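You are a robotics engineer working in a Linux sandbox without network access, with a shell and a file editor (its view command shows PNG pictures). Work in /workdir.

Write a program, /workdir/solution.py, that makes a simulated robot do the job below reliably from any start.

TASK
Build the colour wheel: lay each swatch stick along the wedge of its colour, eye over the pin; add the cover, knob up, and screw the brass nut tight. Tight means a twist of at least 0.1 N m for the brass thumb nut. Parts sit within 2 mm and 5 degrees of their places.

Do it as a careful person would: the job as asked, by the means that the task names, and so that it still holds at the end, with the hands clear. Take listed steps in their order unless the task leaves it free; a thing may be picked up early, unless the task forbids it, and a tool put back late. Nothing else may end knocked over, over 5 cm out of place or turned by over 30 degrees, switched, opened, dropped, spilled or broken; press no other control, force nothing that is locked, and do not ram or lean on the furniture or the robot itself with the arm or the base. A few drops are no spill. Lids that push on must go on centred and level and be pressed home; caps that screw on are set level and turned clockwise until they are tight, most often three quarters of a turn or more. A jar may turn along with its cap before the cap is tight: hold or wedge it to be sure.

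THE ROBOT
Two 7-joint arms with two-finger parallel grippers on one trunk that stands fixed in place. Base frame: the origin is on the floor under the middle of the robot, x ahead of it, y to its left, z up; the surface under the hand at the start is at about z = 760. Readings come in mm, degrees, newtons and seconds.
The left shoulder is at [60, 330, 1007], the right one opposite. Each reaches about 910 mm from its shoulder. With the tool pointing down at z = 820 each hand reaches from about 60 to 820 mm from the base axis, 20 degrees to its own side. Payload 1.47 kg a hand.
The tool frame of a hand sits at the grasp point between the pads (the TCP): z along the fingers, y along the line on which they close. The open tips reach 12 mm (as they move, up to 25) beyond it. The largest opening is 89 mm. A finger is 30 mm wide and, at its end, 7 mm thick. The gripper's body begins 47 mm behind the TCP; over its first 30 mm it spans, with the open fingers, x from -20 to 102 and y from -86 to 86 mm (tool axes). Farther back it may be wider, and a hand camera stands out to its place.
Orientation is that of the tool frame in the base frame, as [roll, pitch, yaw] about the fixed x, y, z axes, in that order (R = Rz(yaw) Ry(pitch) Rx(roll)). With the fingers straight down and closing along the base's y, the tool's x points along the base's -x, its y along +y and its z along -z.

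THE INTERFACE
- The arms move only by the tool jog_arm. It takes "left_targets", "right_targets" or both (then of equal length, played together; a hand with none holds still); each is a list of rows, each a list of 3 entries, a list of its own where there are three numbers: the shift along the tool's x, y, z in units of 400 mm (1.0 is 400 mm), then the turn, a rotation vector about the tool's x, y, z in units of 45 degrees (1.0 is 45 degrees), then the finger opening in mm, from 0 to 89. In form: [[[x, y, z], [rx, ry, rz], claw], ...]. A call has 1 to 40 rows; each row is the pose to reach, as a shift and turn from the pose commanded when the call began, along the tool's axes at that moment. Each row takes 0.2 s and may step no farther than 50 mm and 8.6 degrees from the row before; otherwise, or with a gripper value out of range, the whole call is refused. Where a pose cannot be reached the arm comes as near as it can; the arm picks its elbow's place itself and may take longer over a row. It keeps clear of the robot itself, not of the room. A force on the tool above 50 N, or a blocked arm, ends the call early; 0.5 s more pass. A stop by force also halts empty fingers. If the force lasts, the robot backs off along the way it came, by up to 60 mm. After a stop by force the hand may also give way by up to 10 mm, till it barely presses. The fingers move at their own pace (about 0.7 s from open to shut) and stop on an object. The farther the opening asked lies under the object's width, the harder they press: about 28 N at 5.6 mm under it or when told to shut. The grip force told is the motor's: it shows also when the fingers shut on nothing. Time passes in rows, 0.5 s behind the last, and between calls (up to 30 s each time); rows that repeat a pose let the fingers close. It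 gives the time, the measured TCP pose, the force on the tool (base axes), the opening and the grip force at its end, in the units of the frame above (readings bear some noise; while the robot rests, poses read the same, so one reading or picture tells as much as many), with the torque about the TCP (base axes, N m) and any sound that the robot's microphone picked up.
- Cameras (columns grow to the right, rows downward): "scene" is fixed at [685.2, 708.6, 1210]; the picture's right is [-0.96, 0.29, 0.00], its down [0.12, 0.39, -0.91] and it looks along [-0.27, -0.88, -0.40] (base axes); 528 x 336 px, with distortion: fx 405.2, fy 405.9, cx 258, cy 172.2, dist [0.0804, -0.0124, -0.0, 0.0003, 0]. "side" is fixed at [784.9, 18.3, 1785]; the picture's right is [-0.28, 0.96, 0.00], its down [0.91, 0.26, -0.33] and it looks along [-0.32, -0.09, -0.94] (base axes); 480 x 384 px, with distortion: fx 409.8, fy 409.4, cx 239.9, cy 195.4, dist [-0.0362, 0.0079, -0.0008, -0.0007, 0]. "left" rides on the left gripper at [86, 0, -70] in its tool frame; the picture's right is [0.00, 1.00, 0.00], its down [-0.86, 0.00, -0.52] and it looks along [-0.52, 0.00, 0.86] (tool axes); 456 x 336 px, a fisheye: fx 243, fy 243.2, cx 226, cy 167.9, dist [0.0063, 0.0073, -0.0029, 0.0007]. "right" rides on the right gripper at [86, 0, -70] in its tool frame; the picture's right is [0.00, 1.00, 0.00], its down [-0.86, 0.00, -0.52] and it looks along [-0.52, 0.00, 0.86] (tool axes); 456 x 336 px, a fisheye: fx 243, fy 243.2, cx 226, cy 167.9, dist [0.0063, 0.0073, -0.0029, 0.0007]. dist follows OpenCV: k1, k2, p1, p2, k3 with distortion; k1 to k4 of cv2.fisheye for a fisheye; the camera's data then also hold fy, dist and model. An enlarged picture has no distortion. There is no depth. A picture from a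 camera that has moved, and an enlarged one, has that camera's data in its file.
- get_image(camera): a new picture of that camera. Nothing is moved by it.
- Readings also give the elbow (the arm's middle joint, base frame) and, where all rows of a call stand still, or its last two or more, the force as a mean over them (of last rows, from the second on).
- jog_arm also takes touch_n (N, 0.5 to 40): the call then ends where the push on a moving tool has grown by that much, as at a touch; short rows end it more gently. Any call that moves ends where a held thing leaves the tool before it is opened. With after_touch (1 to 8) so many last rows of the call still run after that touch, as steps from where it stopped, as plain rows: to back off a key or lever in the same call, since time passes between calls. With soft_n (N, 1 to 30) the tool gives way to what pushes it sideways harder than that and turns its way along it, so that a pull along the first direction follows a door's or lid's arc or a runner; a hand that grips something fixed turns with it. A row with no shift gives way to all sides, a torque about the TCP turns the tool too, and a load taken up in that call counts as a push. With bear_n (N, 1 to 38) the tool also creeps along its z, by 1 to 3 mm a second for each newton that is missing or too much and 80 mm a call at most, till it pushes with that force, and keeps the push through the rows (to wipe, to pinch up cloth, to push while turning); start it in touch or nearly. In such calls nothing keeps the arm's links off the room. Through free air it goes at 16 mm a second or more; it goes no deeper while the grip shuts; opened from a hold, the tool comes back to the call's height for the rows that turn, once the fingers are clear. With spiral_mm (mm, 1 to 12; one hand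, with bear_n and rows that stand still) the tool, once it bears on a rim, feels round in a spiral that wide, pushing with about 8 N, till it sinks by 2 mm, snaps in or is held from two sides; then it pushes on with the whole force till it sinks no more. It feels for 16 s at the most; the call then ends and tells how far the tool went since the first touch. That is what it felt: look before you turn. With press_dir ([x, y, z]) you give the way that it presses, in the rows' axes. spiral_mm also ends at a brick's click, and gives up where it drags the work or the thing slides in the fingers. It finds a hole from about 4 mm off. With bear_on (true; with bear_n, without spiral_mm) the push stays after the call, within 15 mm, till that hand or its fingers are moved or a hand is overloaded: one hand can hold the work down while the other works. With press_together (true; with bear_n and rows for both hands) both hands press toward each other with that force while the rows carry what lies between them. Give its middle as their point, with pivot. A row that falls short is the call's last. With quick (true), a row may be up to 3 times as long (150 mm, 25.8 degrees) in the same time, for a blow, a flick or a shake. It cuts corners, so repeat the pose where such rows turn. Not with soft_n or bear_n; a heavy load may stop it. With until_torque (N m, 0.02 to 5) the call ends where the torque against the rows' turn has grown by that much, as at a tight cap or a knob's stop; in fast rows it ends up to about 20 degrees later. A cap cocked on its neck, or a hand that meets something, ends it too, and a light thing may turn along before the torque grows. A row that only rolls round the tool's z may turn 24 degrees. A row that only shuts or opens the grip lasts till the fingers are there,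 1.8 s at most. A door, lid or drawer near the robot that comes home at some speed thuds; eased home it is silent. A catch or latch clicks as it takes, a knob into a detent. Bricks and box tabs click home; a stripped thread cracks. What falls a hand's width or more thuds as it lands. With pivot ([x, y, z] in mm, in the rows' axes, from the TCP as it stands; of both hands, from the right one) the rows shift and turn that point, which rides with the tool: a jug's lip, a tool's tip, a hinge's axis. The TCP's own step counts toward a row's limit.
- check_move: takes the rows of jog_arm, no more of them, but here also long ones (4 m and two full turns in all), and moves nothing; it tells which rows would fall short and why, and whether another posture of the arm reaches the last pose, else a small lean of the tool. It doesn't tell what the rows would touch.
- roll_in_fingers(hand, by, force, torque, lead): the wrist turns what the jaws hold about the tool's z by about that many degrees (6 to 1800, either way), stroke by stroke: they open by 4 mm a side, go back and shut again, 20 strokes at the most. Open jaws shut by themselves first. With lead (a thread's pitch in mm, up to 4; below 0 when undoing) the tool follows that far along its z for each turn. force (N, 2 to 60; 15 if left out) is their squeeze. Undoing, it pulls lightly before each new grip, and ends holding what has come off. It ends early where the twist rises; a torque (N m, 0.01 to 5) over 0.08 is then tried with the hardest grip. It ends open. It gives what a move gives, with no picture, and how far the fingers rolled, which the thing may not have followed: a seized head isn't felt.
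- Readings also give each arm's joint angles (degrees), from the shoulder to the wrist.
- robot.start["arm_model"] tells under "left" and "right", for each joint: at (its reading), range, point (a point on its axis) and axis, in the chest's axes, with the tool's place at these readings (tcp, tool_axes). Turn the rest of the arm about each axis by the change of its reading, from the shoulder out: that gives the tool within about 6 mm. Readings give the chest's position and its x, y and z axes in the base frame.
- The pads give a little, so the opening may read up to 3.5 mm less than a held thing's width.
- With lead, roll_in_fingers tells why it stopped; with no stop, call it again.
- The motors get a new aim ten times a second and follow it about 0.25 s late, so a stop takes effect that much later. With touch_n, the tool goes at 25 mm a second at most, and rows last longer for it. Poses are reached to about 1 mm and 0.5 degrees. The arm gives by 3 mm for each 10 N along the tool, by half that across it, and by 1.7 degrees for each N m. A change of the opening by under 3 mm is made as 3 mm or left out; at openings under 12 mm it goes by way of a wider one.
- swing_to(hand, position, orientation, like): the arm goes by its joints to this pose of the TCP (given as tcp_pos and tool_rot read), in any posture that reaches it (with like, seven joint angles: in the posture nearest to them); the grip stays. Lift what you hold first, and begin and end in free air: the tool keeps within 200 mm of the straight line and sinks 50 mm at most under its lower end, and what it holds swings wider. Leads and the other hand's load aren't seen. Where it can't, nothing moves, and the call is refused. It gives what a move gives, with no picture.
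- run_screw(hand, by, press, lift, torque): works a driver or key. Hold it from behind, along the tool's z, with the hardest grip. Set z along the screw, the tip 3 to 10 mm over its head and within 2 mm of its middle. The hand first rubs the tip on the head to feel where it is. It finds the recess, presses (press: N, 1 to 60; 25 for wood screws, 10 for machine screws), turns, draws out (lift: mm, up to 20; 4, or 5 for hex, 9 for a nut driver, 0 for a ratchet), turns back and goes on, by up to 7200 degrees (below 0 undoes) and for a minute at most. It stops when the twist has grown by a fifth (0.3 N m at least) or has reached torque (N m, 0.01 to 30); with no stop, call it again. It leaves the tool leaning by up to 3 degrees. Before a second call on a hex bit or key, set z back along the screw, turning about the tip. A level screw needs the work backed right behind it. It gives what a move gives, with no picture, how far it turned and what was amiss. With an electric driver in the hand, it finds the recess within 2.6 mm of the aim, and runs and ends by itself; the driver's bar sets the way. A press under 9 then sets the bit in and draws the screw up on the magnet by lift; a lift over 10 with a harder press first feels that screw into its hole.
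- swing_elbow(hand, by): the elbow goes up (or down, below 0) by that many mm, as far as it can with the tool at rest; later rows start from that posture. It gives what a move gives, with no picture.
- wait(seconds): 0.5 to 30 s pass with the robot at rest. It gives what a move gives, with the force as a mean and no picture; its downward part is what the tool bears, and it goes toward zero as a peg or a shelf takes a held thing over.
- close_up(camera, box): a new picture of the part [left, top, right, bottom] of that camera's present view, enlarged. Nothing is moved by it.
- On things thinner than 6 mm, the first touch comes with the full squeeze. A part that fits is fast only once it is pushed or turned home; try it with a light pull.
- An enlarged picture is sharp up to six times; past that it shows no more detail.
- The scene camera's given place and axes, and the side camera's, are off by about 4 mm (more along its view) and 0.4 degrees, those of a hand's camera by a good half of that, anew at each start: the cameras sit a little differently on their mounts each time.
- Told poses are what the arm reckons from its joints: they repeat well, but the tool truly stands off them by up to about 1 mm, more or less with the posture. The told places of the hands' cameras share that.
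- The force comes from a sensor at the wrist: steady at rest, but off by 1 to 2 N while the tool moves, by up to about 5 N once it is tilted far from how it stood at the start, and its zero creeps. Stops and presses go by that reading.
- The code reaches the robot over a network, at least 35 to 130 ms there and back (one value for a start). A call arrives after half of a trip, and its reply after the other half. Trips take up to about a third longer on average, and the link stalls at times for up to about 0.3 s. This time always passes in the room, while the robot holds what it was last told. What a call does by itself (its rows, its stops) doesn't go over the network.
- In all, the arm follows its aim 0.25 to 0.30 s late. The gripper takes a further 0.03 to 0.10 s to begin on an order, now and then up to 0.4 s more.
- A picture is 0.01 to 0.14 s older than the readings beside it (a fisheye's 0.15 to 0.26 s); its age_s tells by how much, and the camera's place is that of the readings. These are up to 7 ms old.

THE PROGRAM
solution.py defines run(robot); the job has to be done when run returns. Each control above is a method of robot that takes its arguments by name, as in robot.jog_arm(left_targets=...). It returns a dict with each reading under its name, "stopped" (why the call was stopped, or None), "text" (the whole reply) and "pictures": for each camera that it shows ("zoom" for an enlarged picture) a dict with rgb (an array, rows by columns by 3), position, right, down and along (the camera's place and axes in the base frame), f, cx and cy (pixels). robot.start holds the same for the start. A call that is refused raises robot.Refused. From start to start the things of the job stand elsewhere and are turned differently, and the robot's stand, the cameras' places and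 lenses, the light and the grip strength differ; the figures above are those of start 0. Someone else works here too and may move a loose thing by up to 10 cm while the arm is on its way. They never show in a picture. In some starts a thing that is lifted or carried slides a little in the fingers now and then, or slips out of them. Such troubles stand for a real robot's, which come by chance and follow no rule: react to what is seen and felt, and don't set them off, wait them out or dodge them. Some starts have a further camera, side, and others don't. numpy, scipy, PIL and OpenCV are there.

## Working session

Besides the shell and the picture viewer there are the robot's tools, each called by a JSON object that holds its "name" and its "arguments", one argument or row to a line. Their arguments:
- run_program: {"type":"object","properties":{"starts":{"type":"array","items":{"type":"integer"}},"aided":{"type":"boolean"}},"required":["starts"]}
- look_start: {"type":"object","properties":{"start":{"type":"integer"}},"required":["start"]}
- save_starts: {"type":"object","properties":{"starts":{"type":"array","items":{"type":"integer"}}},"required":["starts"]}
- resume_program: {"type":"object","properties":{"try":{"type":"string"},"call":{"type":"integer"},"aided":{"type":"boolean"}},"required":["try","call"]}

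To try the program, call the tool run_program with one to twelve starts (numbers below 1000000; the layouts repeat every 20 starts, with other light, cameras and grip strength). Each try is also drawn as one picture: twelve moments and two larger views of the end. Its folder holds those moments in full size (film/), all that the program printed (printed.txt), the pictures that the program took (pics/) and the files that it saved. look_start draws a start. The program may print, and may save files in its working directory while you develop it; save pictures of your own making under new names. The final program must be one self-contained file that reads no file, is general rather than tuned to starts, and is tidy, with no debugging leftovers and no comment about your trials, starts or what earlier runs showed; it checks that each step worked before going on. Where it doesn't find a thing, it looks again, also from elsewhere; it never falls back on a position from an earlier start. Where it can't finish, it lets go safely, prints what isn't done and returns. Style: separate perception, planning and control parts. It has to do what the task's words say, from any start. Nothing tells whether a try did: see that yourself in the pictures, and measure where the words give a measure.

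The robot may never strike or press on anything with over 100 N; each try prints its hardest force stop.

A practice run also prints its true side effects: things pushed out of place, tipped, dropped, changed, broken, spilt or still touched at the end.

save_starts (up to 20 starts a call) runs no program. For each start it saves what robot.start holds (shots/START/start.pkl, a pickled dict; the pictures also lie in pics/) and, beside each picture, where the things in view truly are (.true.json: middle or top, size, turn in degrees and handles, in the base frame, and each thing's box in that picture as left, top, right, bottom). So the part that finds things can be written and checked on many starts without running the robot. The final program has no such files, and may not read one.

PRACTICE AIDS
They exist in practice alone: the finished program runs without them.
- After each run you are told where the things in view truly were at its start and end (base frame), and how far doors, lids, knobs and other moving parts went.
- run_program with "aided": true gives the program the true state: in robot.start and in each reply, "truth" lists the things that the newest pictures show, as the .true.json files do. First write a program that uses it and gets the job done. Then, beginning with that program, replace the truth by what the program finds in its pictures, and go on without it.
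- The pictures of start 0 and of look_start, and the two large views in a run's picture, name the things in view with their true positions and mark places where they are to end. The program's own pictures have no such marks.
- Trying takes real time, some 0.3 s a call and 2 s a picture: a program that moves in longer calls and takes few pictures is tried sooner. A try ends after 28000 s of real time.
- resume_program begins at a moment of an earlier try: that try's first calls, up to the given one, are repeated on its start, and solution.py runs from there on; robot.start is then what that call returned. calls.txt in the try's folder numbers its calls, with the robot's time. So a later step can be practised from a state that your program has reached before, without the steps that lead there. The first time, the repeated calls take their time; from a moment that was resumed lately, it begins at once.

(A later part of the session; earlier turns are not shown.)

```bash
        if opening is not None:
            self.opening = float(opening)
        path = path_through([self.pose, *targets], pace, swing)
        path += path[-1:] * rest
        while path:
            reply = self.read(self.robot.jog_arm(**self.rows(path[:40]), **options))
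            if reply["stopped"]:
                return reply["stopped"]
            if gap(self.pose, path[:40][-1])[0] > 6:
                return "out of reach"
            path = path[40:] and path_through([self.pose, path[40]], pace, swing) + path[41:]
        return None

    def go(self, *targets, **options):
        """A move through free air, which nothing should stop."""
        stopped = self.move(*targets, **options)
        if stopped:
            raise Setback(f"the {self.side} arm was stopped: {stopped}")

    def travel(self, target, height=850.0, **options):
        self.go(*route(self.side, self.pose, target, height), **options)

    def lower(self, *targets, force):
        """Goes slowly toward the last target till it touches; gives how far above it the hand stopped."""
        self.move(*targets, pace=4.0, rest=1, touch_n=force)
        return self.pose[2, 3] - targets[-1][2, 3]

    def set_fingers(self, opening):
        self.move(self.pose, opening=opening, rest=3)

    def can_reach(self, *poses):
        rows = self.rows(path_through([self.pose, *poses], 250.0, 45.0))
        return "fall short" not in self.robot.check_move(**rows)["text"]

    def unwind(self, target):
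        """Goes to the target with the joints in the middle of their ranges."""
        orientation = Rotation.from_matrix(target[:3, :3]).as_euler("xyz", degrees=True)
        self.read(self.robot.swing_to(hand=self.side, position=target[:3, 3].tolist(),
                                      orientation=orientation.tolist(), like=self.CANONICAL_JOINTS))

    def picture(self, box):
        return self.robot.close_up(camera=self.side, box=[int(edge) for edge in box])["pictures"]["zoom"]

    def look_wide(self):
        return View(self.picture((96, 0, 356, 205)), self.pose, self.mount, self.width)

    def look(self, point, radius):
        """An enlarged view of what lies within a radius round a point."""
        local = apply(inverse(self.pose @ self.mount), point)
        off_axis = np.arctan2(np.hypot(*local[:2]), local[2])
        middle = (self.lens["cx"], self.lens["cy"]) + self.lens["f"] * off_axis * unit(local[:2])
        half = np.clip(self.lens["f"] * np.arctan(radius / np.linalg.norm(local)), 30, 140)
        middle = np.clip(middle, half, np.array(self.lens["rgb"].shape[1::-1]) - half)
        return View(self.picture((*(middle - half), *(middle + half))), self.pose, self.mount, self.width)

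    def calibrate(self):
        """Measures the camera's mount against the fingers; gives whether they were seen clearly."""
        self.set_fingers(50)
        self.mount, support = calibrate_mount(self.picture((146, 165, 306, 275)), self.width)
        return support > 0.6
E
cat > src/f_job.py <<'E'


# ======================================================================================
# The job
# ======================================================================================

@dataclass
class LooseStick:
    pose: np.ndarray
    shades: list = field(default_factory=list)


class Job:
    """Looks, plans and acts, step by step, and keeps track of how far the work has come."""
    SURVEYS = ({"left": [(660, 300), (660, 30)], "right": [(660, -200), (660, -480)]},
               {"left": [(560, 400), (560, 100), (740, 100), (740, 400)],
                "right": [(740, -450), (720, -150), (560, -150), (560, -450)]})
    MAX_SETBACKS = 14

    def __init__(self, robot):
        self.robot = robot
        self.arms = {side: Arm(robot, side) for side in SIDES}
        self.arm = self.arms["right"]
        self.views, self.sticks, self.wheel, self.first_heading = [], [], None, None
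        self.laid, self.cover_on, self.nut_on, self.tight = set(), False, False, False
        self.way_back = None
        self.wheel_moves = 0

    def run(self):
        self.prepare()
        for setbacks in range(self.MAX_SETBACKS):
            try:
                self.survey(thorough=False)
                self.lay_sticks()
                self.add_cover()
                self.add_nut()
                self.screw_nut()
                return
            except (Setback, self.robot.Refused) as setback:
                print(f"Setback: {setback}")
                self.let_go()

    def undone(self):
        steps = [(f"the {colour} stick is not laid", colour in self.laid) for colour in COLOURS]
        steps += [("the cover is not on", self.cover_on), ("the nut is not tight", self.tight)]
        return [text for text, done in steps if not done]

    # ---- Hands -----------------------------------------------------------------------

    def prepare(self):
        for side, arm in self.arms.items():
            arm.unwind(parking_pose(side))
        for side in SIDES:
            arm = self.use(side)
            for x in (760, 700, 620):
                arm.travel(viewing_pose(side, (x + 60, SHOULDERS[side][1], TABLE_Z), 300, lean=35))
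                if arm.calibrate():
                    break

    def use(self, side):
        """Takes up one arm and puts the other out of its way."""
        if self.arm.side != side:
            self.park(self.arm)
            self.arm = self.arms[side]
        return self.arm

    def park(self, arm):
        if gap(arm.pose, parking_pose(arm.side))[0] > 10:
            arm.travel(parking_pose(arm.side), height=900)

    def let_go(self):
        """Puts what the hand holds back where it was taken, opens the fingers and lifts the hand."""
        arm, way_back, self.way_back = self.arm, self.way_back, None
        if way_back is not None and arm.width > 10:
            above = shift(z=15) @ way_back
            if not arm.move(*route(arm.side, arm.pose, above, CARRY_Z), pace=25):
                arm.lower(way_back, force=6)
        if arm.opening < arm.width:
            arm.set_fingers(min(arm.width + 13, 89))
        arm.move(raised_to(arm.pose, 870))

    def stand_clear(self):
        self.let_go()
        self.park(self.arm)

    # ---- Looking ---------------------------------------------------------------------

    def survey(self, thorough):
        """Looks over the table for the wheel and the loose sticks, and at what is in place."""
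        self.views = []
        for side in sorted(SIDES, key=lambda side: side != self.arm.side):
            arm = self.use(side)
            for place in self.SURVEYS[thorough][side]:
                arm.travel(survey_pose(*place), opening=89)
                self.views.append(arm.look_wide())
        wheels = [fit for fit in map(find_wheel, self.views) if fit]
        if not wheels:
            if thorough:
                raise Setback("the wheel is not in sight")
            return self.survey(thorough=True)
        self.wheel = max(wheels, key=lambda fit: fit.support * fit.count).pose
        if self.first_heading is None:
            self.first_heading = heading(self.wheel[:3, 0])
        elif not self.cover_on:
            self.inspect_sticks()
        if len(self.laid) < len(COLOURS):
            self.list_sticks()
            if len(self.sticks) + len(self.laid) < len(COLOURS) and not thorough:
                self.survey(thorough=True)

    def list_sticks(self):
        seats = [seat_of(self.wheel, colour) for colour in self.laid]
        sightings = [(fit, view) for view in self.views for fit in find_sticks(view)]
        self.sticks = []
        for fit, view in sorted(sightings, key=lambda sighting: -sighting[0].support):
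            shade = head_colour(view, fit.pose)
            if shade is None or any(same_stick(fit.pose, seat) for seat in seats):
                continue
            known = next((stick for stick in self.sticks if same_stick(fit.pose, stick.pose)), None)
            if known:
                known.shades.append(shade)
            else:
                self.sticks.append(LooseStick(fit.pose, [shade]))

    def named_sticks(self):
        """The loose sticks by colour, each with how sure its name is."""
        missing = [colour for colour in COLOURS if colour not in self.laid]
        if not self.sticks:
            return {}
        named = name_sticks([stick.shades for stick in self.sticks], missing)
        return {colour: (self.sticks[index], margin) for colour, (index, margin) in named.items()}

    def see_wheel(self, view):
        """Updates the wheel's pose from a close view."""
        fit = fit_wheel(view, self.wheel) or find_wheel(view)
        if not fit or gap(fit.pose, self.wheel)[0] > 25:
            raise Setback("the wheel is not where it was")
        self.wheel = fit.pose
        return fit.pose

    def inspect_sticks(self):
        """Looks at the whole wheel from above and notes which sticks lie in their places."""
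        arm = self.use(nearest_side(self.wheel[:3, 3]))
        self.laid = set()
        for aside in (0, 45):
            arm.travel(viewing_pose(arm.side, self.wheel[:3, 3], 230, lean=28, aside=aside), opening=89)
            view = arm.look(self.wheel[:3, 3], 92)
            wheel = self.see_wheel(view)
            self.laid |= {colour for colour in COLOURS if is_seated(view, wheel, colour)}
            if len(self.laid) == len(COLOURS):
                break

    def find_round(self, kind):
        """Finds the cover or the nut and measures how it lies."""
        for thorough in (None, False, True):
            if thorough is not None:
                self.survey(thorough)
            places = sorted((place for view in self.views for place in round_candidates(view, kind)),
                            key=lambda place: -place[0])
            tried = []
            for _, middle in places:
                if len(tried) < 4 and all(np.linalg.norm(middle - other) > 15 for other in tried):
                    tried.append(middle)
                    fit = self.measure_round(kind, middle)
                    if fit:
                        return fit.pose
        raise Setback(f"the {kind.name} is not in sight")

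    def measure_round(self, kind, middle):
        arm = self.use(nearest_side(middle))
        views = []
        for aside in (-45, 45):
            arm.travel(viewing_pose(arm.side, middle, 215, lean=25, aside=aside), opening=89, height=860)
            views.append(arm.look(middle, kind.radius + 22))
            if not fit_round(views[-1:], kind, middle):
                return None
        return fit_round(views, kind, middle)

    # ---- Taking and setting down -----------------------------------------------------

    def take(self, kind, part, grasp):
        """Shuts the fingers on a part, lifts it and checks that it is held."""
        arm, tool = self.arm, part @ grasp
        arm.go(shift(z=14) @ tool, opening=kind.opening, rest=0)
        if arm.lower(tool, force=4) > 3:
            raise Setback(f"the fingers met something beside the {kind.name}")
        self.way_back = arm.pose
        arm.set_fingers(0)
        self.check_grip(kind)
        arm.go(raised_to(arm.pose, CARRY_Z), pace=15, rest=0)
        self.check_grip(kind)
        return inverse(self.way_back) @ part

    def check_grip(self, kind):
        if abs(self.arm.width - kind.width) > 3:
            raise Setback(f"the {kind.name} is not in the fingers")

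    def line_up(self, kind, held, seat_on, clearance):
        """Steers the held part over its seat; gives the tool pose that seats it and its pose in the hand."""
        arm = self.arm
        for _ in range(5):
            self.check_grip(kind)
            part = arm.pose @ held
            view = arm.look(apply(part, (14, 0, 0)), 44) if kind is STICK else arm.look(part[:3, 3], 62)
            wheel = self.see_wheel(view)
            fit = fit_held(view, kind, held)
            if not fit:
                raise Setback(f"the {kind.name} cannot be made out in the fingers")
            held = inverse(arm.pose) @ fit.pose
            seated = seat_on(wheel, fit.pose) @ inverse(held)
            hover = shift(z=clearance) @ seated
            if not in_reach(arm.side, seated, roll=125, slack=0) or tilt_of(seated @ turn("x", 180)) > 50:
                raise Setback(f"the {kind.name} has shifted too far in the fingers")
            distance, angle = gap(arm.pose @ held, hover @ held)
            if distance < 1.0 and angle < 1.5:
                return seated, held
            level = shift(z=max(0.0, arm.pose[2, 3] - hover[2, 3])) @ hover
            arm.go(level, hover, pace=15)
        raise Setback(f"the {kind.name} does not settle over its place")

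    def release(self, kind, rise):
        self.arm.set_fingers(kind.opening)
        self.way_back = None
        self.arm.go(shift(z=rise) @ self.arm.pose, pace=15)

    # ---- The wheel -------------------------------------------------------------------

    def move_wheel(self, target):
        """Takes the wheel by its post, eases it off the table and sets it down as asked."""
        self.wheel_moves += 1
        lowest, width = (COVER_HEIGHT + 5.5, 6.0) if self.cover_on else (11.5, 6.0)
        transfer = wheel_transfer(levelled(self.wheel), target, lowest, NUT.width if self.nut_on else width)
        if not transfer or self.wheel_moves > 24:
            raise Setback("the wheel cannot be moved")
        arm, opening = self.use(transfer.side), NUT.opening if self.nut_on else 24
        arm.travel(shift(z=55) @ levelled(self.wheel) @ transfer.grasp, opening=opening)
        wheel = levelled(self.see_wheel(arm.look(self.wheel[:3, 3], 75)))
        tool = wheel @ transfer.grasp
        arm.go(shift(z=26) @ tool, rest=0)
        if arm.lower(tool, force=5) > 3:
            raise Setback("the fingers met something beside the post")
        arm.set_fingers(0)
        if not 3 < arm.width < (29 if self.nut_on else 9):
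            raise Setback("the post is not in the fingers")
        motion = flat_pose((*target[:2, 3], wheel[2, 3]), heading(target[:3, 0])) @ inverse(wheel)
        start, lift = arm.pose, shift(z=0 if self.nut_on else 5)
        arm.go(lift @ start, lift @ start, lift @ motion @ start, lift @ motion @ start, motion @ start, pace=4, swing=6)
        arm.set_fingers(opening)
        arm.go(shift(z=55) @ arm.pose)
        self.wheel = motion @ wheel
        self.see_wheel(arm.look(self.wheel[:3, 3], 75))

    def turn_wheel(self, angle):
        self.move_wheel(levelled(self.wheel) @ turn("z", np.clip(angle, -170, 170)))

    def bring_wheel(self, suits):
        """Slides the wheel to the nearest free place that suits."""
        self.survey(thorough=False)
        vacated = [(self.wheel[:3, 3], WHEEL_RADIUS + 11)]
        vacated += [(apply(seat_of(self.wheel, colour), (u, 0, 0)), 17) for colour in self.laid for u in (52, 66)]
        target = free_wheel_place(levelled(self.wheel), TableMap(self.views).room(vacated), suits)
        if target is None:
            raise Setback("there is no place for the wheel within reach")
        self.move_wheel(target)

    # ---- The sticks ------------------------------------------------------------------

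    def lay_sticks(self):
        if self.cover_on:
            return
        while len(self.laid) < len(COLOURS):
            poses = {colour: stick.pose for colour, (stick, _) in self.named_sticks().items()}
            if not poses:
                raise Setback("a stick is not in sight")
            choice = next_stick(self.wheel, poses, self.arm.side)
            if choice:
                self.lay_stick(*choice)
            elif not wheel_suits(self.wheel, poses.values()):
                self.bring_wheel(lambda wheel: wheel_suits(wheel, poses.values(), margin=12))
            else:
                angle = best_wheel_turn(levelled(self.wheel), poses)
                if angle is None:
                    raise Setback("a stick lies out of reach")
                self.turn_wheel(angle)
        if not screwing_sides(self.wheel):
            self.bring_wheel(lambda wheel: screwing_sides(wheel, 20))
        while abs(wrap(self.first_heading - heading(self.wheel[:3, 0]))) > 10:
            self.turn_wheel(wrap(self.first_heading - heading(self.wheel[:3, 0])))
        self.inspect_sticks()
        if len(self.laid) < len(COLOURS):
            raise Setback("a stick has come out of its place")

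    def lay_stick(self, colour, transfer):
        arm, stick = self.use(transfer.side), self.named_sticks()[colour][0]
        expected = stick.pose
        arm.travel(shift(z=45) @ stick.pose @ transfer.grasp, opening=STICK.opening, height=CARRY_Z)
        self.see_stick(stick)
        if not self.confirm_colour(colour, stick):
            return
        if lies_on_flat(stick.pose) != lies_on_flat(expected) or gap(stick.pose, expected)[0] > 10:
            return
        held = self.take(STICK, stick.pose, transfer.grasp)
        self.sticks.remove(stick)
        arm.travel(raised_to(transfer.target @ inverse(held), CARRY_Z), height=CARRY_Z, pace=30)
        for _ in range(3):
            seated, held = self.line_up(STICK, held, lambda wheel, part: seat_of(wheel, colour), clearance=10.5)
            arm.lower(shift(z=10) @ seated, shift(z=-0.5) @ seated, force=4)
            view = arm.look(apply(arm.pose @ held, (14, 0, 0)), 44)
            if is_seated(view, self.see_wheel(view), colour):
                break
            arm.go(shift(z=16) @ seated, pace=10)
        else:
            raise Setback(f"the {colour} stick does not go over its pin")
        self.release(STICK, rise=45)
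        view = arm.look(apply(seat_of(self.wheel, colour), (22, 0, 0)), 58)
        if not is_seated(view, self.see_wheel(view), colour):
            raise Setback(f"the {colour} stick did not stay in its place")
        self.laid.add(colour)

    def see_stick(self, stick):
        """Updates a loose stick's pose and colour from where the hand is."""
        view = self.arm.look(apply(stick.pose, STICK.middle), 56)
        fit = fit_stick(view, stick.pose)
        if not fit or fit.support < 0.7:
            near = [fit for fit in find_sticks(view) if gap(fit.pose, stick.pose)[0] < 20]
            fit = max(near, key=lambda fit: fit.support, default=fit)
        if not fit:
            raise Setback("a stick is not where it was")
        stick.pose = fit.pose
        shade = head_colour(view, fit.pose)
        if shade is not None:
            stick.shades.append(shade)

    def confirm_colour(self, colour, stick):
        """Whether the stick has this colour; in doubt, it is looked at from other angles."""
        arm, start = self.arm, self.arm.pose
        for aside in (60, -60):
            if self.named_sticks().get(colour, (None, 0))[1] > 45 or len(stick.shades) > 5:
                break
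            arm.go(viewing_pose(arm.side, apply(stick.pose, (58, 0, 0)), 200, aside=aside))
            self.see_stick(stick)
        if gap(arm.pose, start)[0] > 5:
            arm.go(start)
            self.see_stick(stick)
        return self.named_sticks().get(colour, (None, 0))[0] is stick

    # ---- The cover and the nut -------------------------------------------------------

    def fetch_round(self, kind, height):
        """Takes the cover or the nut and brings it over the post; gives its pose in the hand."""
        part = self.find_round(kind)
        room_at = TableMap(self.views).room([(part[:3, 3], kind.radius + 4)])
        transfers = round_transfers(kind, part, levelled(self.wheel) @ shift(z=height), room_at)
        if not transfers:
            raise Setback(f"no hand can bring the {kind.name} to the wheel")
        transfer = transfers[0]
        arm = self.use(transfer.side)
        arm.travel(shift(z=45) @ part @ transfer.grasp, opening=kind.opening)
        view = arm.look(apply(part, kind.middle), kind.radius + 12)
        fit = fit_part(kind.edges, [view], part, (4, 4, 1, 1, 1, 0.01))
        if fit.support < 0.5:
            raise Setback(f"the {kind.name} is not where it was")
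        held = self.take(kind, fit.pose, transfer.grasp)
        arm.travel(raised_to(shift(z=POST_HEIGHT + 5 - height) @ transfer.target @ inverse(held), CARRY_Z - 5),
                   height=CARRY_Z, pace=30)
        return held

    def height_on_post(self, view, kind, heights):
        """How far above the plate the cover or the nut sits level on the post; None if it does not."""
        wheel = self.see_wheel(view)
        guesses = [wheel @ shift(z=height) for height in heights]
        fit = best_fit(kind.edges, [view], guesses, (1, 1, 3, 3, 3, 0.01), reaches=(2, 1, 0.6, 0.6))
        place = inverse(wheel) @ fit.pose
        level = fit.support > 0.45 and np.hypot(*place[:2, 3]) < 2 and tilt_of(place) < 8
        return place[2, 3] if level else None

    def add_cover(self):
        if self.cover_on:
            return
        held, arm = self.fetch_round(COVER, STICK_THICKNESS), self.arm
        for _ in range(3):
            seated, held = self.line_up(
                COVER, held, lambda wheel, part: upright_on(wheel @ shift(z=STICK_THICKNESS), part), clearance=32)
            if arm.lower(shift(z=31) @ seated, shift(z=-1) @ seated, force=7) < 18:
                break
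            arm.go(shift(z=33) @ seated, pace=10)
        else:
            raise Setback("the cover does not go over the post")
        self.release(COVER, rise=50)
        height = self.height_on_post(arm.look(self.wheel[:3, 3], 70), COVER, (4, 7, 10))
        if height is None or height > STICK_THICKNESS + 2:
            raise Setback("the cover does not lie on the sticks")
        self.cover_on = True

    def add_nut(self):
        if self.nut_on:
            return
        held, arm = self.fetch_round(NUT, 28), self.arm
        for _ in range(3):
            seated, held = self.line_up(
                NUT, held, lambda wheel, part: upright_on(wheel @ shift(z=27), part), clearance=9)
            if arm.lower(shift(z=8) @ seated, seated, force=4) < 4:
                break
            arm.go(shift(z=10) @ seated, pace=10)
        else:
            raise Setback("the nut does not go on the post")
        self.release(NUT, rise=45)
        if self.height_on_post(arm.look(self.wheel[:3, 3], 70), NUT, (26, 29, 32)) is None:
            raise Setback("the nut does not sit on the post")
        self.nut_on = True

    def screw_nut(self):
        if not screwing_sides(self.wheel, 4):
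            self.bring_wheel(lambda wheel: screwing_sides(wheel, 20))
        arm = self.use(max(SIDES, key=lambda side: slack_of(side, tool_pose(apply(self.wheel, (0, 0, 50)), 0))))
        for _ in range(8):
            yaw = outward(arm.side, self.wheel[:3, 3]) - heading(self.wheel[:3, 0])
            arm.travel(levelled(self.wheel) @ round_grasp(62, yaw, 0, NUT.width), opening=NUT.opening, height=835)
            height = self.height_on_post(arm.look(self.wheel[:3, 3], 70), NUT, (23, 26, 29))
            if height is None:
                self.nut_on = False
                raise Setback("the nut is not on the post")
            if self.tight:
                return
            tool = levelled(self.wheel) @ round_grasp(height + 3, yaw, 0, NUT.width)
            arm.go(shift(z=14) @ tool, rest=0)
            if arm.lower(tool, force=5) > 3:
                raise Setback("the fingers met something beside the nut")
            reply = arm.read(self.robot.roll_in_fingers(hand=arm.side, by=1080, force=15, torque=0.2, lead=1))
            self.tight = "twist at the wrist rose" in reply["text"]
            arm.set_fingers(NUT.opening)
        raise Setback("the nut does not come tight")


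def run(robot):
    job = Job(robot)
    job.run()
    job.stand_clear()
    for text in job.undone():
        print(f"Not done: {text}.")
E
sed -i 's/^from dataclasses import dataclass, field/import itertools\nfrom dataclasses import dataclass, field/' src/a_geometry.py
cat > dev/trace.py <<'E'


# ---- development tracing (not part of the final program) ----
import pickle, time, traceback
_LOG = []
_T = {}
def _P(*a): print(*[np.round(x, 2) if isinstance(x, (np.ndarray, float, np.floating)) else x for x in a], file=_F, flush=True)
_F = open('trace.txt', 'w')
class _Robot:
    def __init__(s, r): s.r = r; s.start = r.start; s.Refused = r.Refused; s.n = 0
    def __getattr__(s, name):
        def call(**k):
            s.n += 1
            rep = getattr(s.r, name)(**k)
            if rep.get('truth'): _T.update({t['name']: t for t in rep['truth']})
            if name not in ('close_up', 'get_image'):
                ex = [l for l in rep['text'].split('\n') if l and not l.startswith(('left_', 'right_', 'chest', 'clock', 'left joints', 'right joints'))]
                if ex or rep.get('stopped'): _P('   #%d' % s.n, name, ' | '.join(ex)[:300])
            return rep
        return call
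def _wrap(owner, name, show):
    f = owner[name] if isinstance(owner, dict) else getattr(owner, name)
    def g(*a, **k):
        r = f(*a, **k); show(r, *a, **k); return r
    if isinstance(owner, dict): owner[name] = g
    else: setattr(owner, name, g)
def _enter(name, show=lambda *a, **k: ''):
    f = getattr(Job, name)
    def g(self, *a, **k):
        _P('#%d' % self.robot.n, name, show(*a, **k))
        try: return f(self, *a, **k)
        except Setback as e: _P('   SETBACK in', name, e); raise
    setattr(Job, name, g)
def _keep(v, arm, *a):
    v.index = len(_LOG)
    _LOG.append(dict(call=arm.robot.n, side=arm.side, pic=dict(rgb=v.image.astype(np.uint8), f=v.focal, cx=v.centre[0], cy=v.centre[1]), tool=v.tool, mount=arm.mount, width=v.opening, truth=dict(_T), fits=[]))
def _fit(tag):
    def show(r, v, *a):
        v = v[0] if isinstance(v, list) else v
        kind = next((x.name for x in a if isinstance(x, Kind)), tag)
        if r: _LOG[v.index]['fits'].append((kind, r.pose))
        if r and tag == 'held':
            d = untwist(inverse(v.tool @ a[1]) @ r.pose); _P('     v%d held' % v.index, 'sup', r.support, r.count, 'd', d)
        elif r and (v.is_close(r.pose[:3, 3]) or tag == 'wheel'): _P('     v%d' % v.index, kind, 'sup', r.support, r.count, r.pose[:3, 3], 'yaw', heading(r.pose[:3, 0]), 'tilt', tilt_of(r.pose))
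        elif not r and tag != 'stick': _P('     v%d' % v.index, kind, 'NONE')
    return show
_wrap(Arm, 'look', _keep); _wrap(Arm, 'look_wide', _keep)
_G = globals()
_wrap(_G, 'fit_wheel', _fit('wheel')); _wrap(_G, 'fit_stick', _fit('stick')); _wrap(_G, 'fit_held', _fit('held')); _wrap(_G, 'fit_round', _fit('round'))
_wrap(_G, 'is_seated', lambda r, v, w, c: _P('     v%d seated' % v.index, c, r) if not r or v.scale(w[:3, 3]) > 2.9 else None)
_wrap(_G, 'calibrate_mount', lambda r, *a: _P('   mount', r[0][:3, 3], r[1]))
_wrap(Arm, 'lower', lambda r, arm, *a, **k: _P('     lower left', r, 'F', arm.force))
_wrap(Arm, 'set_fingers', lambda r, arm, o: _P('     grip', arm.width, 'F', arm.force) if o == 0 else None)
_wrap(Job, 'height_on_post', lambda r, job, v, kind, h: _P('     v%d height' % v.index, kind.name, r))
_wrap(Job, 'list_sticks', lambda r, job: _P('   sticks', len(job.sticks), {c: (*np.round(s.pose[:2, 3]).astype(int).tolist(), int(m)) for c, (s, m) in job.named_sticks().items()}))
_enter('survey', lambda thorough: thorough); _enter('lay_stick', lambda c, t: f'{c} {t.side} cost {t.cost:.0f}')
_enter('move_wheel', lambda t: f'{t[:2, 3].round()} {heading(t[:3, 0]):.0f}')
_enter('take', lambda k, p, g: f'{k.name} lean {tilt_of(g @ turn("x", 180)):.0f} tip {apply(g, (0, 0, 25)).round(1)}')
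for _n in ('add_cover', 'add_nut', 'screw_nut', 'let_go', 'inspect_sticks', 'bring_wheel'): _enter(_n)
_run = run
def run(robot):
    t0 = time.time()
    try: _run(_Robot(robot))
    except Exception: traceback.print_exc(); traceback.print_exc(file=_F)
    finally:
        _P('END real', time.time() - t0, 'cpu', time.process_time()); pickle.dump(_LOG, open('log.pkl', 'wb'))
E
cat > dev/build.sh <<'E'
#!/bin/bash
cd /workdir; cat src/[a-f]_*.py > final.py
if [ "$1" = final ]; then cp final.py solution.py; else cat final.py dev/trace.py $@ > solution.py; fi
python -m pyflakes final.py 2>/dev/null; python -c "import ast;ast.parse(open('solution.py').read())"; wc -l solution.py
E
chmod +x dev/build.sh; dev/build.sh; sed -i 's/\[a-c\]/[a-f]/' dev/lib.py
cat > dev/t13.py <<'E'
exec(open('dev/lib.py').read())
import time
LAY=pickle.load(open('tmp/lay.pkl','rb'))
for s,T in LAY.items():
    t0=time.time(); W=true_wheel(T); P={c:true_stick(T,c) for c in COLOURS if c+' swatch stick' in T}; side='right'; seq=[]
    while P:
        ch=next_stick(W,P,side)
        if ch: side=ch[1].side; seq.append(side[0]+('*' if ch[1].cost>=60 else '')); del P[ch[0]]
        elif not wheel_suits(W,P.values()): seq.append('MOVE'); W=shift(-25,-12)@W
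        else:
            a=best_wheel_turn(W,P); seq.append(f'[{a}]')
            if a is None: break
            W=W@turn('z',a)
    print(s,''.join(seq),round(time.time()-t0,1))
for side in SIDES:
    print(slack_of(side,parking_pose(side)),roll_of(side,parking_pose(side)),[[round(slack_of(side,survey_pose(*p))) for p in S[side]] for S in Job.SURVEYS])
E
python dev/t13.py
```

```text
1499 solution.py
0 rrrrrrl[-170]llrrr 0.2
1 rrrrrl[-170]llrrrr 0.3
2 rrrrr[170]rrrrrrl 0.3
3 rrrll[-160]llrrrr[-70]l 0.3
4 rrrr*l[180]ll*rrrr[50]l 0.3
5 rrrrr*[-170]rrrrrrl 0.3
6 rrrrrr[170]rrrrrr 0.3
7 rrrrr*l[160]llrrr[110]l 0.3
8 rrrrrr[170]rrrr*l[-110]l 0.3
9 rrrrrr[130]rrrll[130]r 0.3
10 rrrrll[150]llrrr[100]l 0.3
11 rrrrrl[-150]llrrr[-120]r 0.3
12 rrrrrrl[160]lllrr 0.2
13 rrrr*lll[160]lllrr 0.2
14 rrrrrll[-170]lrrrr 0.2
15 rrrrrl[180]lll*rrr 0.3
16 rrrrll[-170]lrrrrr 0.4
17 rrrrll[-150]llrrr[-120]r 0.4
18 rrrrr[180]rrrrl[80]l[150]l 0.4
19 rrr*llMOVEr[-150]rrrll[-120]l 0.4
229.85351403563806 0.0 [[131, 127], [69, 71, 190, 207]]
245.46183802734458 0.0 [[145, 73], [216, 171, 40, 76]]
```

```bash
cd /workdir && ls && wc -l src/*.py dev/*.py && cat dev/build.sh && cat src/a_geometry.py src/b_models.py
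```

```text
dev
final.py
mont.py
pics
runs
shots
solution.py
src
start0
summ.py
tmp
    85 src/a_geometry.py
   195 src/b_models.py
   384 src/c_perception.py
   232 src/d_planning.py
    97 src/e_control.py
   440 src/f_job.py
    33 dev/base.py
    26 dev/camlib.py
    46 dev/ctl.py
    24 dev/lib.py
    31 dev/p1.py
    41 dev/p2.py
    43 dev/p3.py
    32 dev/p4.py
    30 dev/p5.py
    28 dev/p6.py
    12 dev/p7.py
    19 dev/p8.py
    47 dev/p9.py
    26 dev/sheet.py
     9 dev/showlog.py
    19 dev/t1.py
    14 dev/t10.py
    23 dev/t11.py
    24 dev/t12.py
    16 dev/t13.py
    11 dev/t2.py
    32 dev/t3.py
    16 dev/t4.py
     8 dev/t5.py
    12 dev/t6.py
    13 dev/t7.py
    16 dev/t8.py
    22 dev/t9.py
     9 dev/tile.py
    66 dev/trace.py
  2181 total
#!/bin/bash
cd /workdir; cat src/[a-f]_*.py > final.py
if [ "$1" = final ]; then cp final.py solution.py; else cat final.py dev/trace.py $@ > solution.py; fi
python -m pyflakes final.py 2>/dev/null; python -c "import ast;ast.parse(open('solution.py').read())"; wc -l solution.py
"""Builds the colour wheel: twelve swatch sticks, the hub cover and the brass thumb nut.

Lengths are in mm and angles in degrees; poses are 4 x 4 matrices in the base frame.
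"""
import itertools
from dataclasses import dataclass, field

import cv2
import numpy as np
from scipy import ndimage
from scipy.optimize import least_squares, linear_sum_assignment
from scipy.spatial.transform import Rotation


# ======================================================================================
# Geometry
# ======================================================================================

def make_pose(position=(0, 0, 0), rotation=None):
    pose = np.eye(4)
    pose[:3, 3] = position
    if rotation is not None:
        pose[:3, :3] = rotation
    return pose


def shift(x=0.0, y=0.0, z=0.0):
    return make_pose((x, y, z))


def turn(axis, angle):
    return make_pose(rotation=Rotation.from_euler(axis, angle, degrees=True).as_matrix())


def twist(vector):
    """Pose from a shift and a rotation vector."""
    return make_pose(vector[:3], Rotation.from_rotvec(vector[3:], degrees=True).as_matrix())


def untwist(pose):
    return np.r_[pose[:3, 3], Rotation.from_matrix(pose[:3, :3]).as_rotvec(degrees=True)]


def inverse(pose):
    return make_pose(-pose[:3, :3].T @ pose[:3, 3], pose[:3, :3].T)


def apply(pose, points):
    return np.asarray(points, float) @ pose[:3, :3].T + pose[:3, 3]


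def gap(a, b):
    """Distance and angle between two poses."""
    step = untwist(inverse(a) @ b)
    return np.linalg.norm(step[:3]), np.linalg.norm(step[3:])


def heading(vector):
    return np.degrees(np.arctan2(vector[1], vector[0]))


def direction(angle):
    angle = np.radians(angle)
    return np.stack([np.cos(angle), np.sin(angle), np.zeros_like(angle)], axis=-1)


def wrap(angle):
    return (angle + 180.0) % 360.0 - 180.0


def tilt_of(pose):
    return np.degrees(np.arccos(np.clip(pose[2, 2], -1, 1)))


def flat_pose(position, yaw):
    return make_pose(position) @ turn("z", yaw)


def levelled(pose):
    return flat_pose(pose[:3, 3], heading(pose[:3, 0]))


def tool_pose(position, yaw, lean=0.0):
    """Tool pointing down with its camera toward yaw; lean swings the fingertips toward yaw."""
    return flat_pose(position, yaw) @ turn("y", -lean) @ turn("x", 180)


# ======================================================================================
# Models of the hand and the parts
# ======================================================================================

TABLE_Z, BOARD_Z, RAIL_Z = 760.0, 768.0, 776.0
SHOULDERS = {"left": np.array([60.0, 330.0, 1007.0]), "right": np.array([60.0, -330.0, 1007.0])}
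CAMERA_MOUNT = shift(86, 0, -70) @ turn("y", -31.25) @ turn("z", 90)

# Wedge colours, clockwise as seen from above.
COLOURS = {
    "red": (190, 12, 15), "orange": (226, 112, 12), "yellow": (231, 203, 25),
    "green": (22, 137, 33), "teal": (8, 148, 160), "blue": (18, 67, 181),
    "purple": (100, 30, 156), "pink": (232, 138, 179), "white": (231, 237, 234),
    "grey": (128, 133, 137), "black": (15, 13, 11), "brown": (103, 58, 12),
}
IVORY = np.array([230.0, 228.0, 205.0])
WEDGE_ANGLE = {name: -30.0 * index for index, name in enumerate(COLOURS)}

# The wheel's frame lies on top of its plate, x along the red wedge.
PLATE_HEIGHT = 20.0
WHEEL_RADIUS = 67.5
PIN_CIRCLE = 24.0
POST_HEIGHT = 33.0

# A stick's frame lies in the middle of its eye, x toward its head.
STICK_THICKNESS = 4.0
STICK_LENGTH = 72.0
SHAFT_SIDE = [(5.5, 3.55), (20.0, 4.42), (44.5, 4.42)]
HEAD_SIDE = [(48.0, 6.4), (51.5, 7.2), (59.5, 7.35), (65.3, 6.55), (70.0, 4.25), (72.0, 1.0)]

# The frames of the cover and the nut lie in the middle of their undersides.
COVER_RADIUS, COVER_DISC, COVER_HEIGHT, KNOB_RADIUS = 32.0, 7.0, 19.0, 14.0
NUT_RADIUS, NUT_HEIGHT = 13.0, 13.0


def fingertip_reach(opening):
    """How far the fingertips lie beyond the TCP."""
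    return np.interp(opening, [0, 15, 26, 40, 60, 89], [24.5, 25.3, 25.3, 24.3, 21.2, 12.4])


def seat_of(wheel, colour):
    """Pose of a stick that lies in its place."""
    return wheel @ turn("z", WEDGE_ANGLE[colour]) @ shift(PIN_CIRCLE, 0, STICK_THICKNESS / 2)


@dataclass
class Edges:
    """Points on a part's visible edges, in its own frame.

    An edge runs along its tangent. Its step is the direction in which the colour changes
    from its right side to its left side, as seen; it is zero where that is not known.
    """
    points: np.ndarray
    tangents: np.ndarray
    steps: np.ndarray

    @staticmethod
    def join(pieces):
        return Edges(*(np.vstack([getattr(piece, name) for piece in pieces])
                       for name in ("points", "tangents", "steps")))

    def only(self, keep):
        return Edges(self.points[keep], self.tangents[keep], self.steps[keep])

    def placed(self, pose):
        return Edges(apply(pose, self.points), self.tangents @ pose[:3, :3].T, self.steps)


def unit(vectors):
    vectors = np.asarray(vectors, float)
    return vectors / np.maximum(np.linalg.norm(vectors, axis=-1, keepdims=True), 1e-9)


def line_edge(corners, spacing, step=(0, 0, 0)):
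    corners = np.asarray(corners, float)
    points, tangents = [], []
    for start, end in zip(corners, corners[1:]):
        count = max(1, int(round(np.linalg.norm(end - start) / spacing)))
        points += [start + (end - start) * (k + 0.5) / count for k in range(count)]
        tangents += [unit(end - start)] * count
    return Edges(np.array(points), np.array(tangents), np.tile(unit(step), (len(points), 1)))


def arc_edge(radius, height, count, step=(0, 0, 0), span=(0, 360)):
    """An anticlockwise arc; seen from above, its left side is the inside."""
    angles = span[0] + (span[1] - span[0]) * (np.arange(count) + 0.5) / count
    return Edges(radius * direction(angles) + [0, 0, height], direction(angles + 90),
                 np.tile(unit(step), (count, 1)))


def hidden_by_cylinder(points, eye, radius, low, high):
    """Which points an upright cylinder round the origin hides from the eye."""
    hidden = np.zeros(len(points), bool)
    for height in np.linspace(low, high, 7):
        share = (height - points[:, 2]) / (eye[2] - points[:, 2])
        crossing = points + share[:, None] * (eye - points)
        hidden |= (share > 1e-6) & (np.hypot(crossing[:, 0], crossing[:, 1]) < radius)
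    return hidden


def cylinder_outline(eye, radius, low, high, count, step=(0, 0, 0)):
    """Silhouette of an upright cylinder: far top rim, near bottom rim and both flanks."""
    top, bottom = arc_edge(radius, high, count, step), arc_edge(radius, low, count, step)
    near = top.points[:, :2] @ eye[:2] > radius ** 2
    pieces = [top.only(~near), bottom.only(near)]
    distance = np.hypot(eye[0], eye[1])
    if (distance - radius) * (high - low) > 2.5 * (eye[2] - high):
        spread = np.degrees(np.arccos(radius / distance))
        for sign in (1, -1):
            foot = radius * direction(heading(eye) + sign * spread)
            ends = [foot + [0, 0, low], foot + [0, 0, high]][::sign]
            pieces.append(line_edge(ends, 2.0, step))
    return Edges.join(pieces)


def finger_edges(opening):
    """Silhouette of both fingers in the tool frame."""
    tip, inner, darker = fingertip_reach(opening), opening / 2, -np.ones(3)
    outline = [[(15.0, inner + 7.5, tip - 14.0), (15.0, inner + 7.5, tip - 2.0)],
               [(15.0, inner + 6.4, tip - 0.6), (15.0, inner + 3.0, tip - 0.6)],
               [(11.0, inner, tip - 1.2), (-10.0, inner, tip - 1.2)],
               [(-14.0, inner, tip - 6.0), (-14.0, inner, tip - 32.0)]]
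    return Edges.join([line_edge(np.array(ends) * [1, sign, 1], spacing, sign * darker)
                       for sign in (1, -1) for ends, spacing in zip(outline, (0.7, 0.25, 1, 1))])


def build_wheel_edges():
    pieces = []
    for name, colour in COLOURS.items():
        step = np.array(colour) - IVORY
        if np.linalg.norm(step) < 60:
            continue
        sides = [[radius * direction(angle) for radius in radii]
                 for angle, radii in ((-13.97, (33.0, 64.0)), (13.97, (64.0, 33.0)))]
        wedge = [line_edge(side, 3.0, step) for side in sides]
        for span in ((-13, -8), (8, 13)):
            wedge += [arc_edge(66.2, 0, 2, step, span), arc_edge(30.0, 0, 1, -step, np.add(span, np.sign(span)))]
        pieces.append(Edges.join(wedge).placed(turn("z", WEDGE_ANGLE[name])))
    return Edges.join(pieces)


WHEEL_EDGES = build_wheel_edges()


def wheel_edges(eye):
    return WHEEL_EDGES


def build_stick_outline():
    pieces = [arc_edge(5.38, 0, 20, span=(50, 310))]
    for side in (SHAFT_SIDE, HEAD_SIDE):
        corners = np.c_[np.array(side), np.zeros(len(side))]
        pieces += [line_edge(corners[::-1], 2.0), line_edge(corners * [1, -1, 1], 2.0)]
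    return Edges.join(pieces)


STICK_OUTLINE = build_stick_outline()
STICK_FACE = Edges.join([arc_edge(3.05, 2.0, 14, (-1, -1, -1)),
                         line_edge([(45.7, -4, 2), (45.7, 4, 2)], 1.3)])


def stick_edges(eye):
    outward = np.cross(STICK_OUTLINE.tangents, [0, 0, 1])
    near = np.sum(outward * (eye - STICK_OUTLINE.points), axis=1) > 0
    points = STICK_OUTLINE.points + np.where(near, -1.6, 1.6)[:, None] * [0, 0, 1]
    return Edges.join([Edges(points, STICK_OUTLINE.tangents, STICK_OUTLINE.steps), STICK_FACE])


def cover_edges(eye):
    rim = cylinder_outline(eye, COVER_RADIUS, 0.6, COVER_DISC - 0.6, 72)
    rim = rim.only(~hidden_by_cylinder(rim.points, eye, KNOB_RADIUS + 0.5, COVER_DISC, COVER_HEIGHT))
    return Edges.join([rim, arc_edge(3.3, COVER_HEIGHT, 24, (-1, -1, -1))])


def nut_edges(eye):
    body = cylinder_outline(eye, NUT_RADIUS - 0.3, 1.0, NUT_HEIGHT - 1.0, 36)
    return Edges.join([body, arc_edge(12.0, NUT_HEIGHT, 36), arc_edge(3.8, NUT_HEIGHT, 24, (-1, -1, -1))])


@dataclass(frozen=True)
class Kind:
    """What the program knows about a kind of loose part."""
    name: str
    edges: object
    middle: tuple
    radius: float
    width: float
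    opening: float


STICK = Kind("stick", stick_edges, middle=(33, 0, 0), radius=39, width=15.0, opening=28)
COVER = Kind("cover", cover_edges, middle=(0, 0, 9.5), radius=33, width=27.5, opening=44)
NUT = Kind("nut", nut_edges, middle=(0, 0, 6.5), radius=15, width=25.5, opening=38)
```

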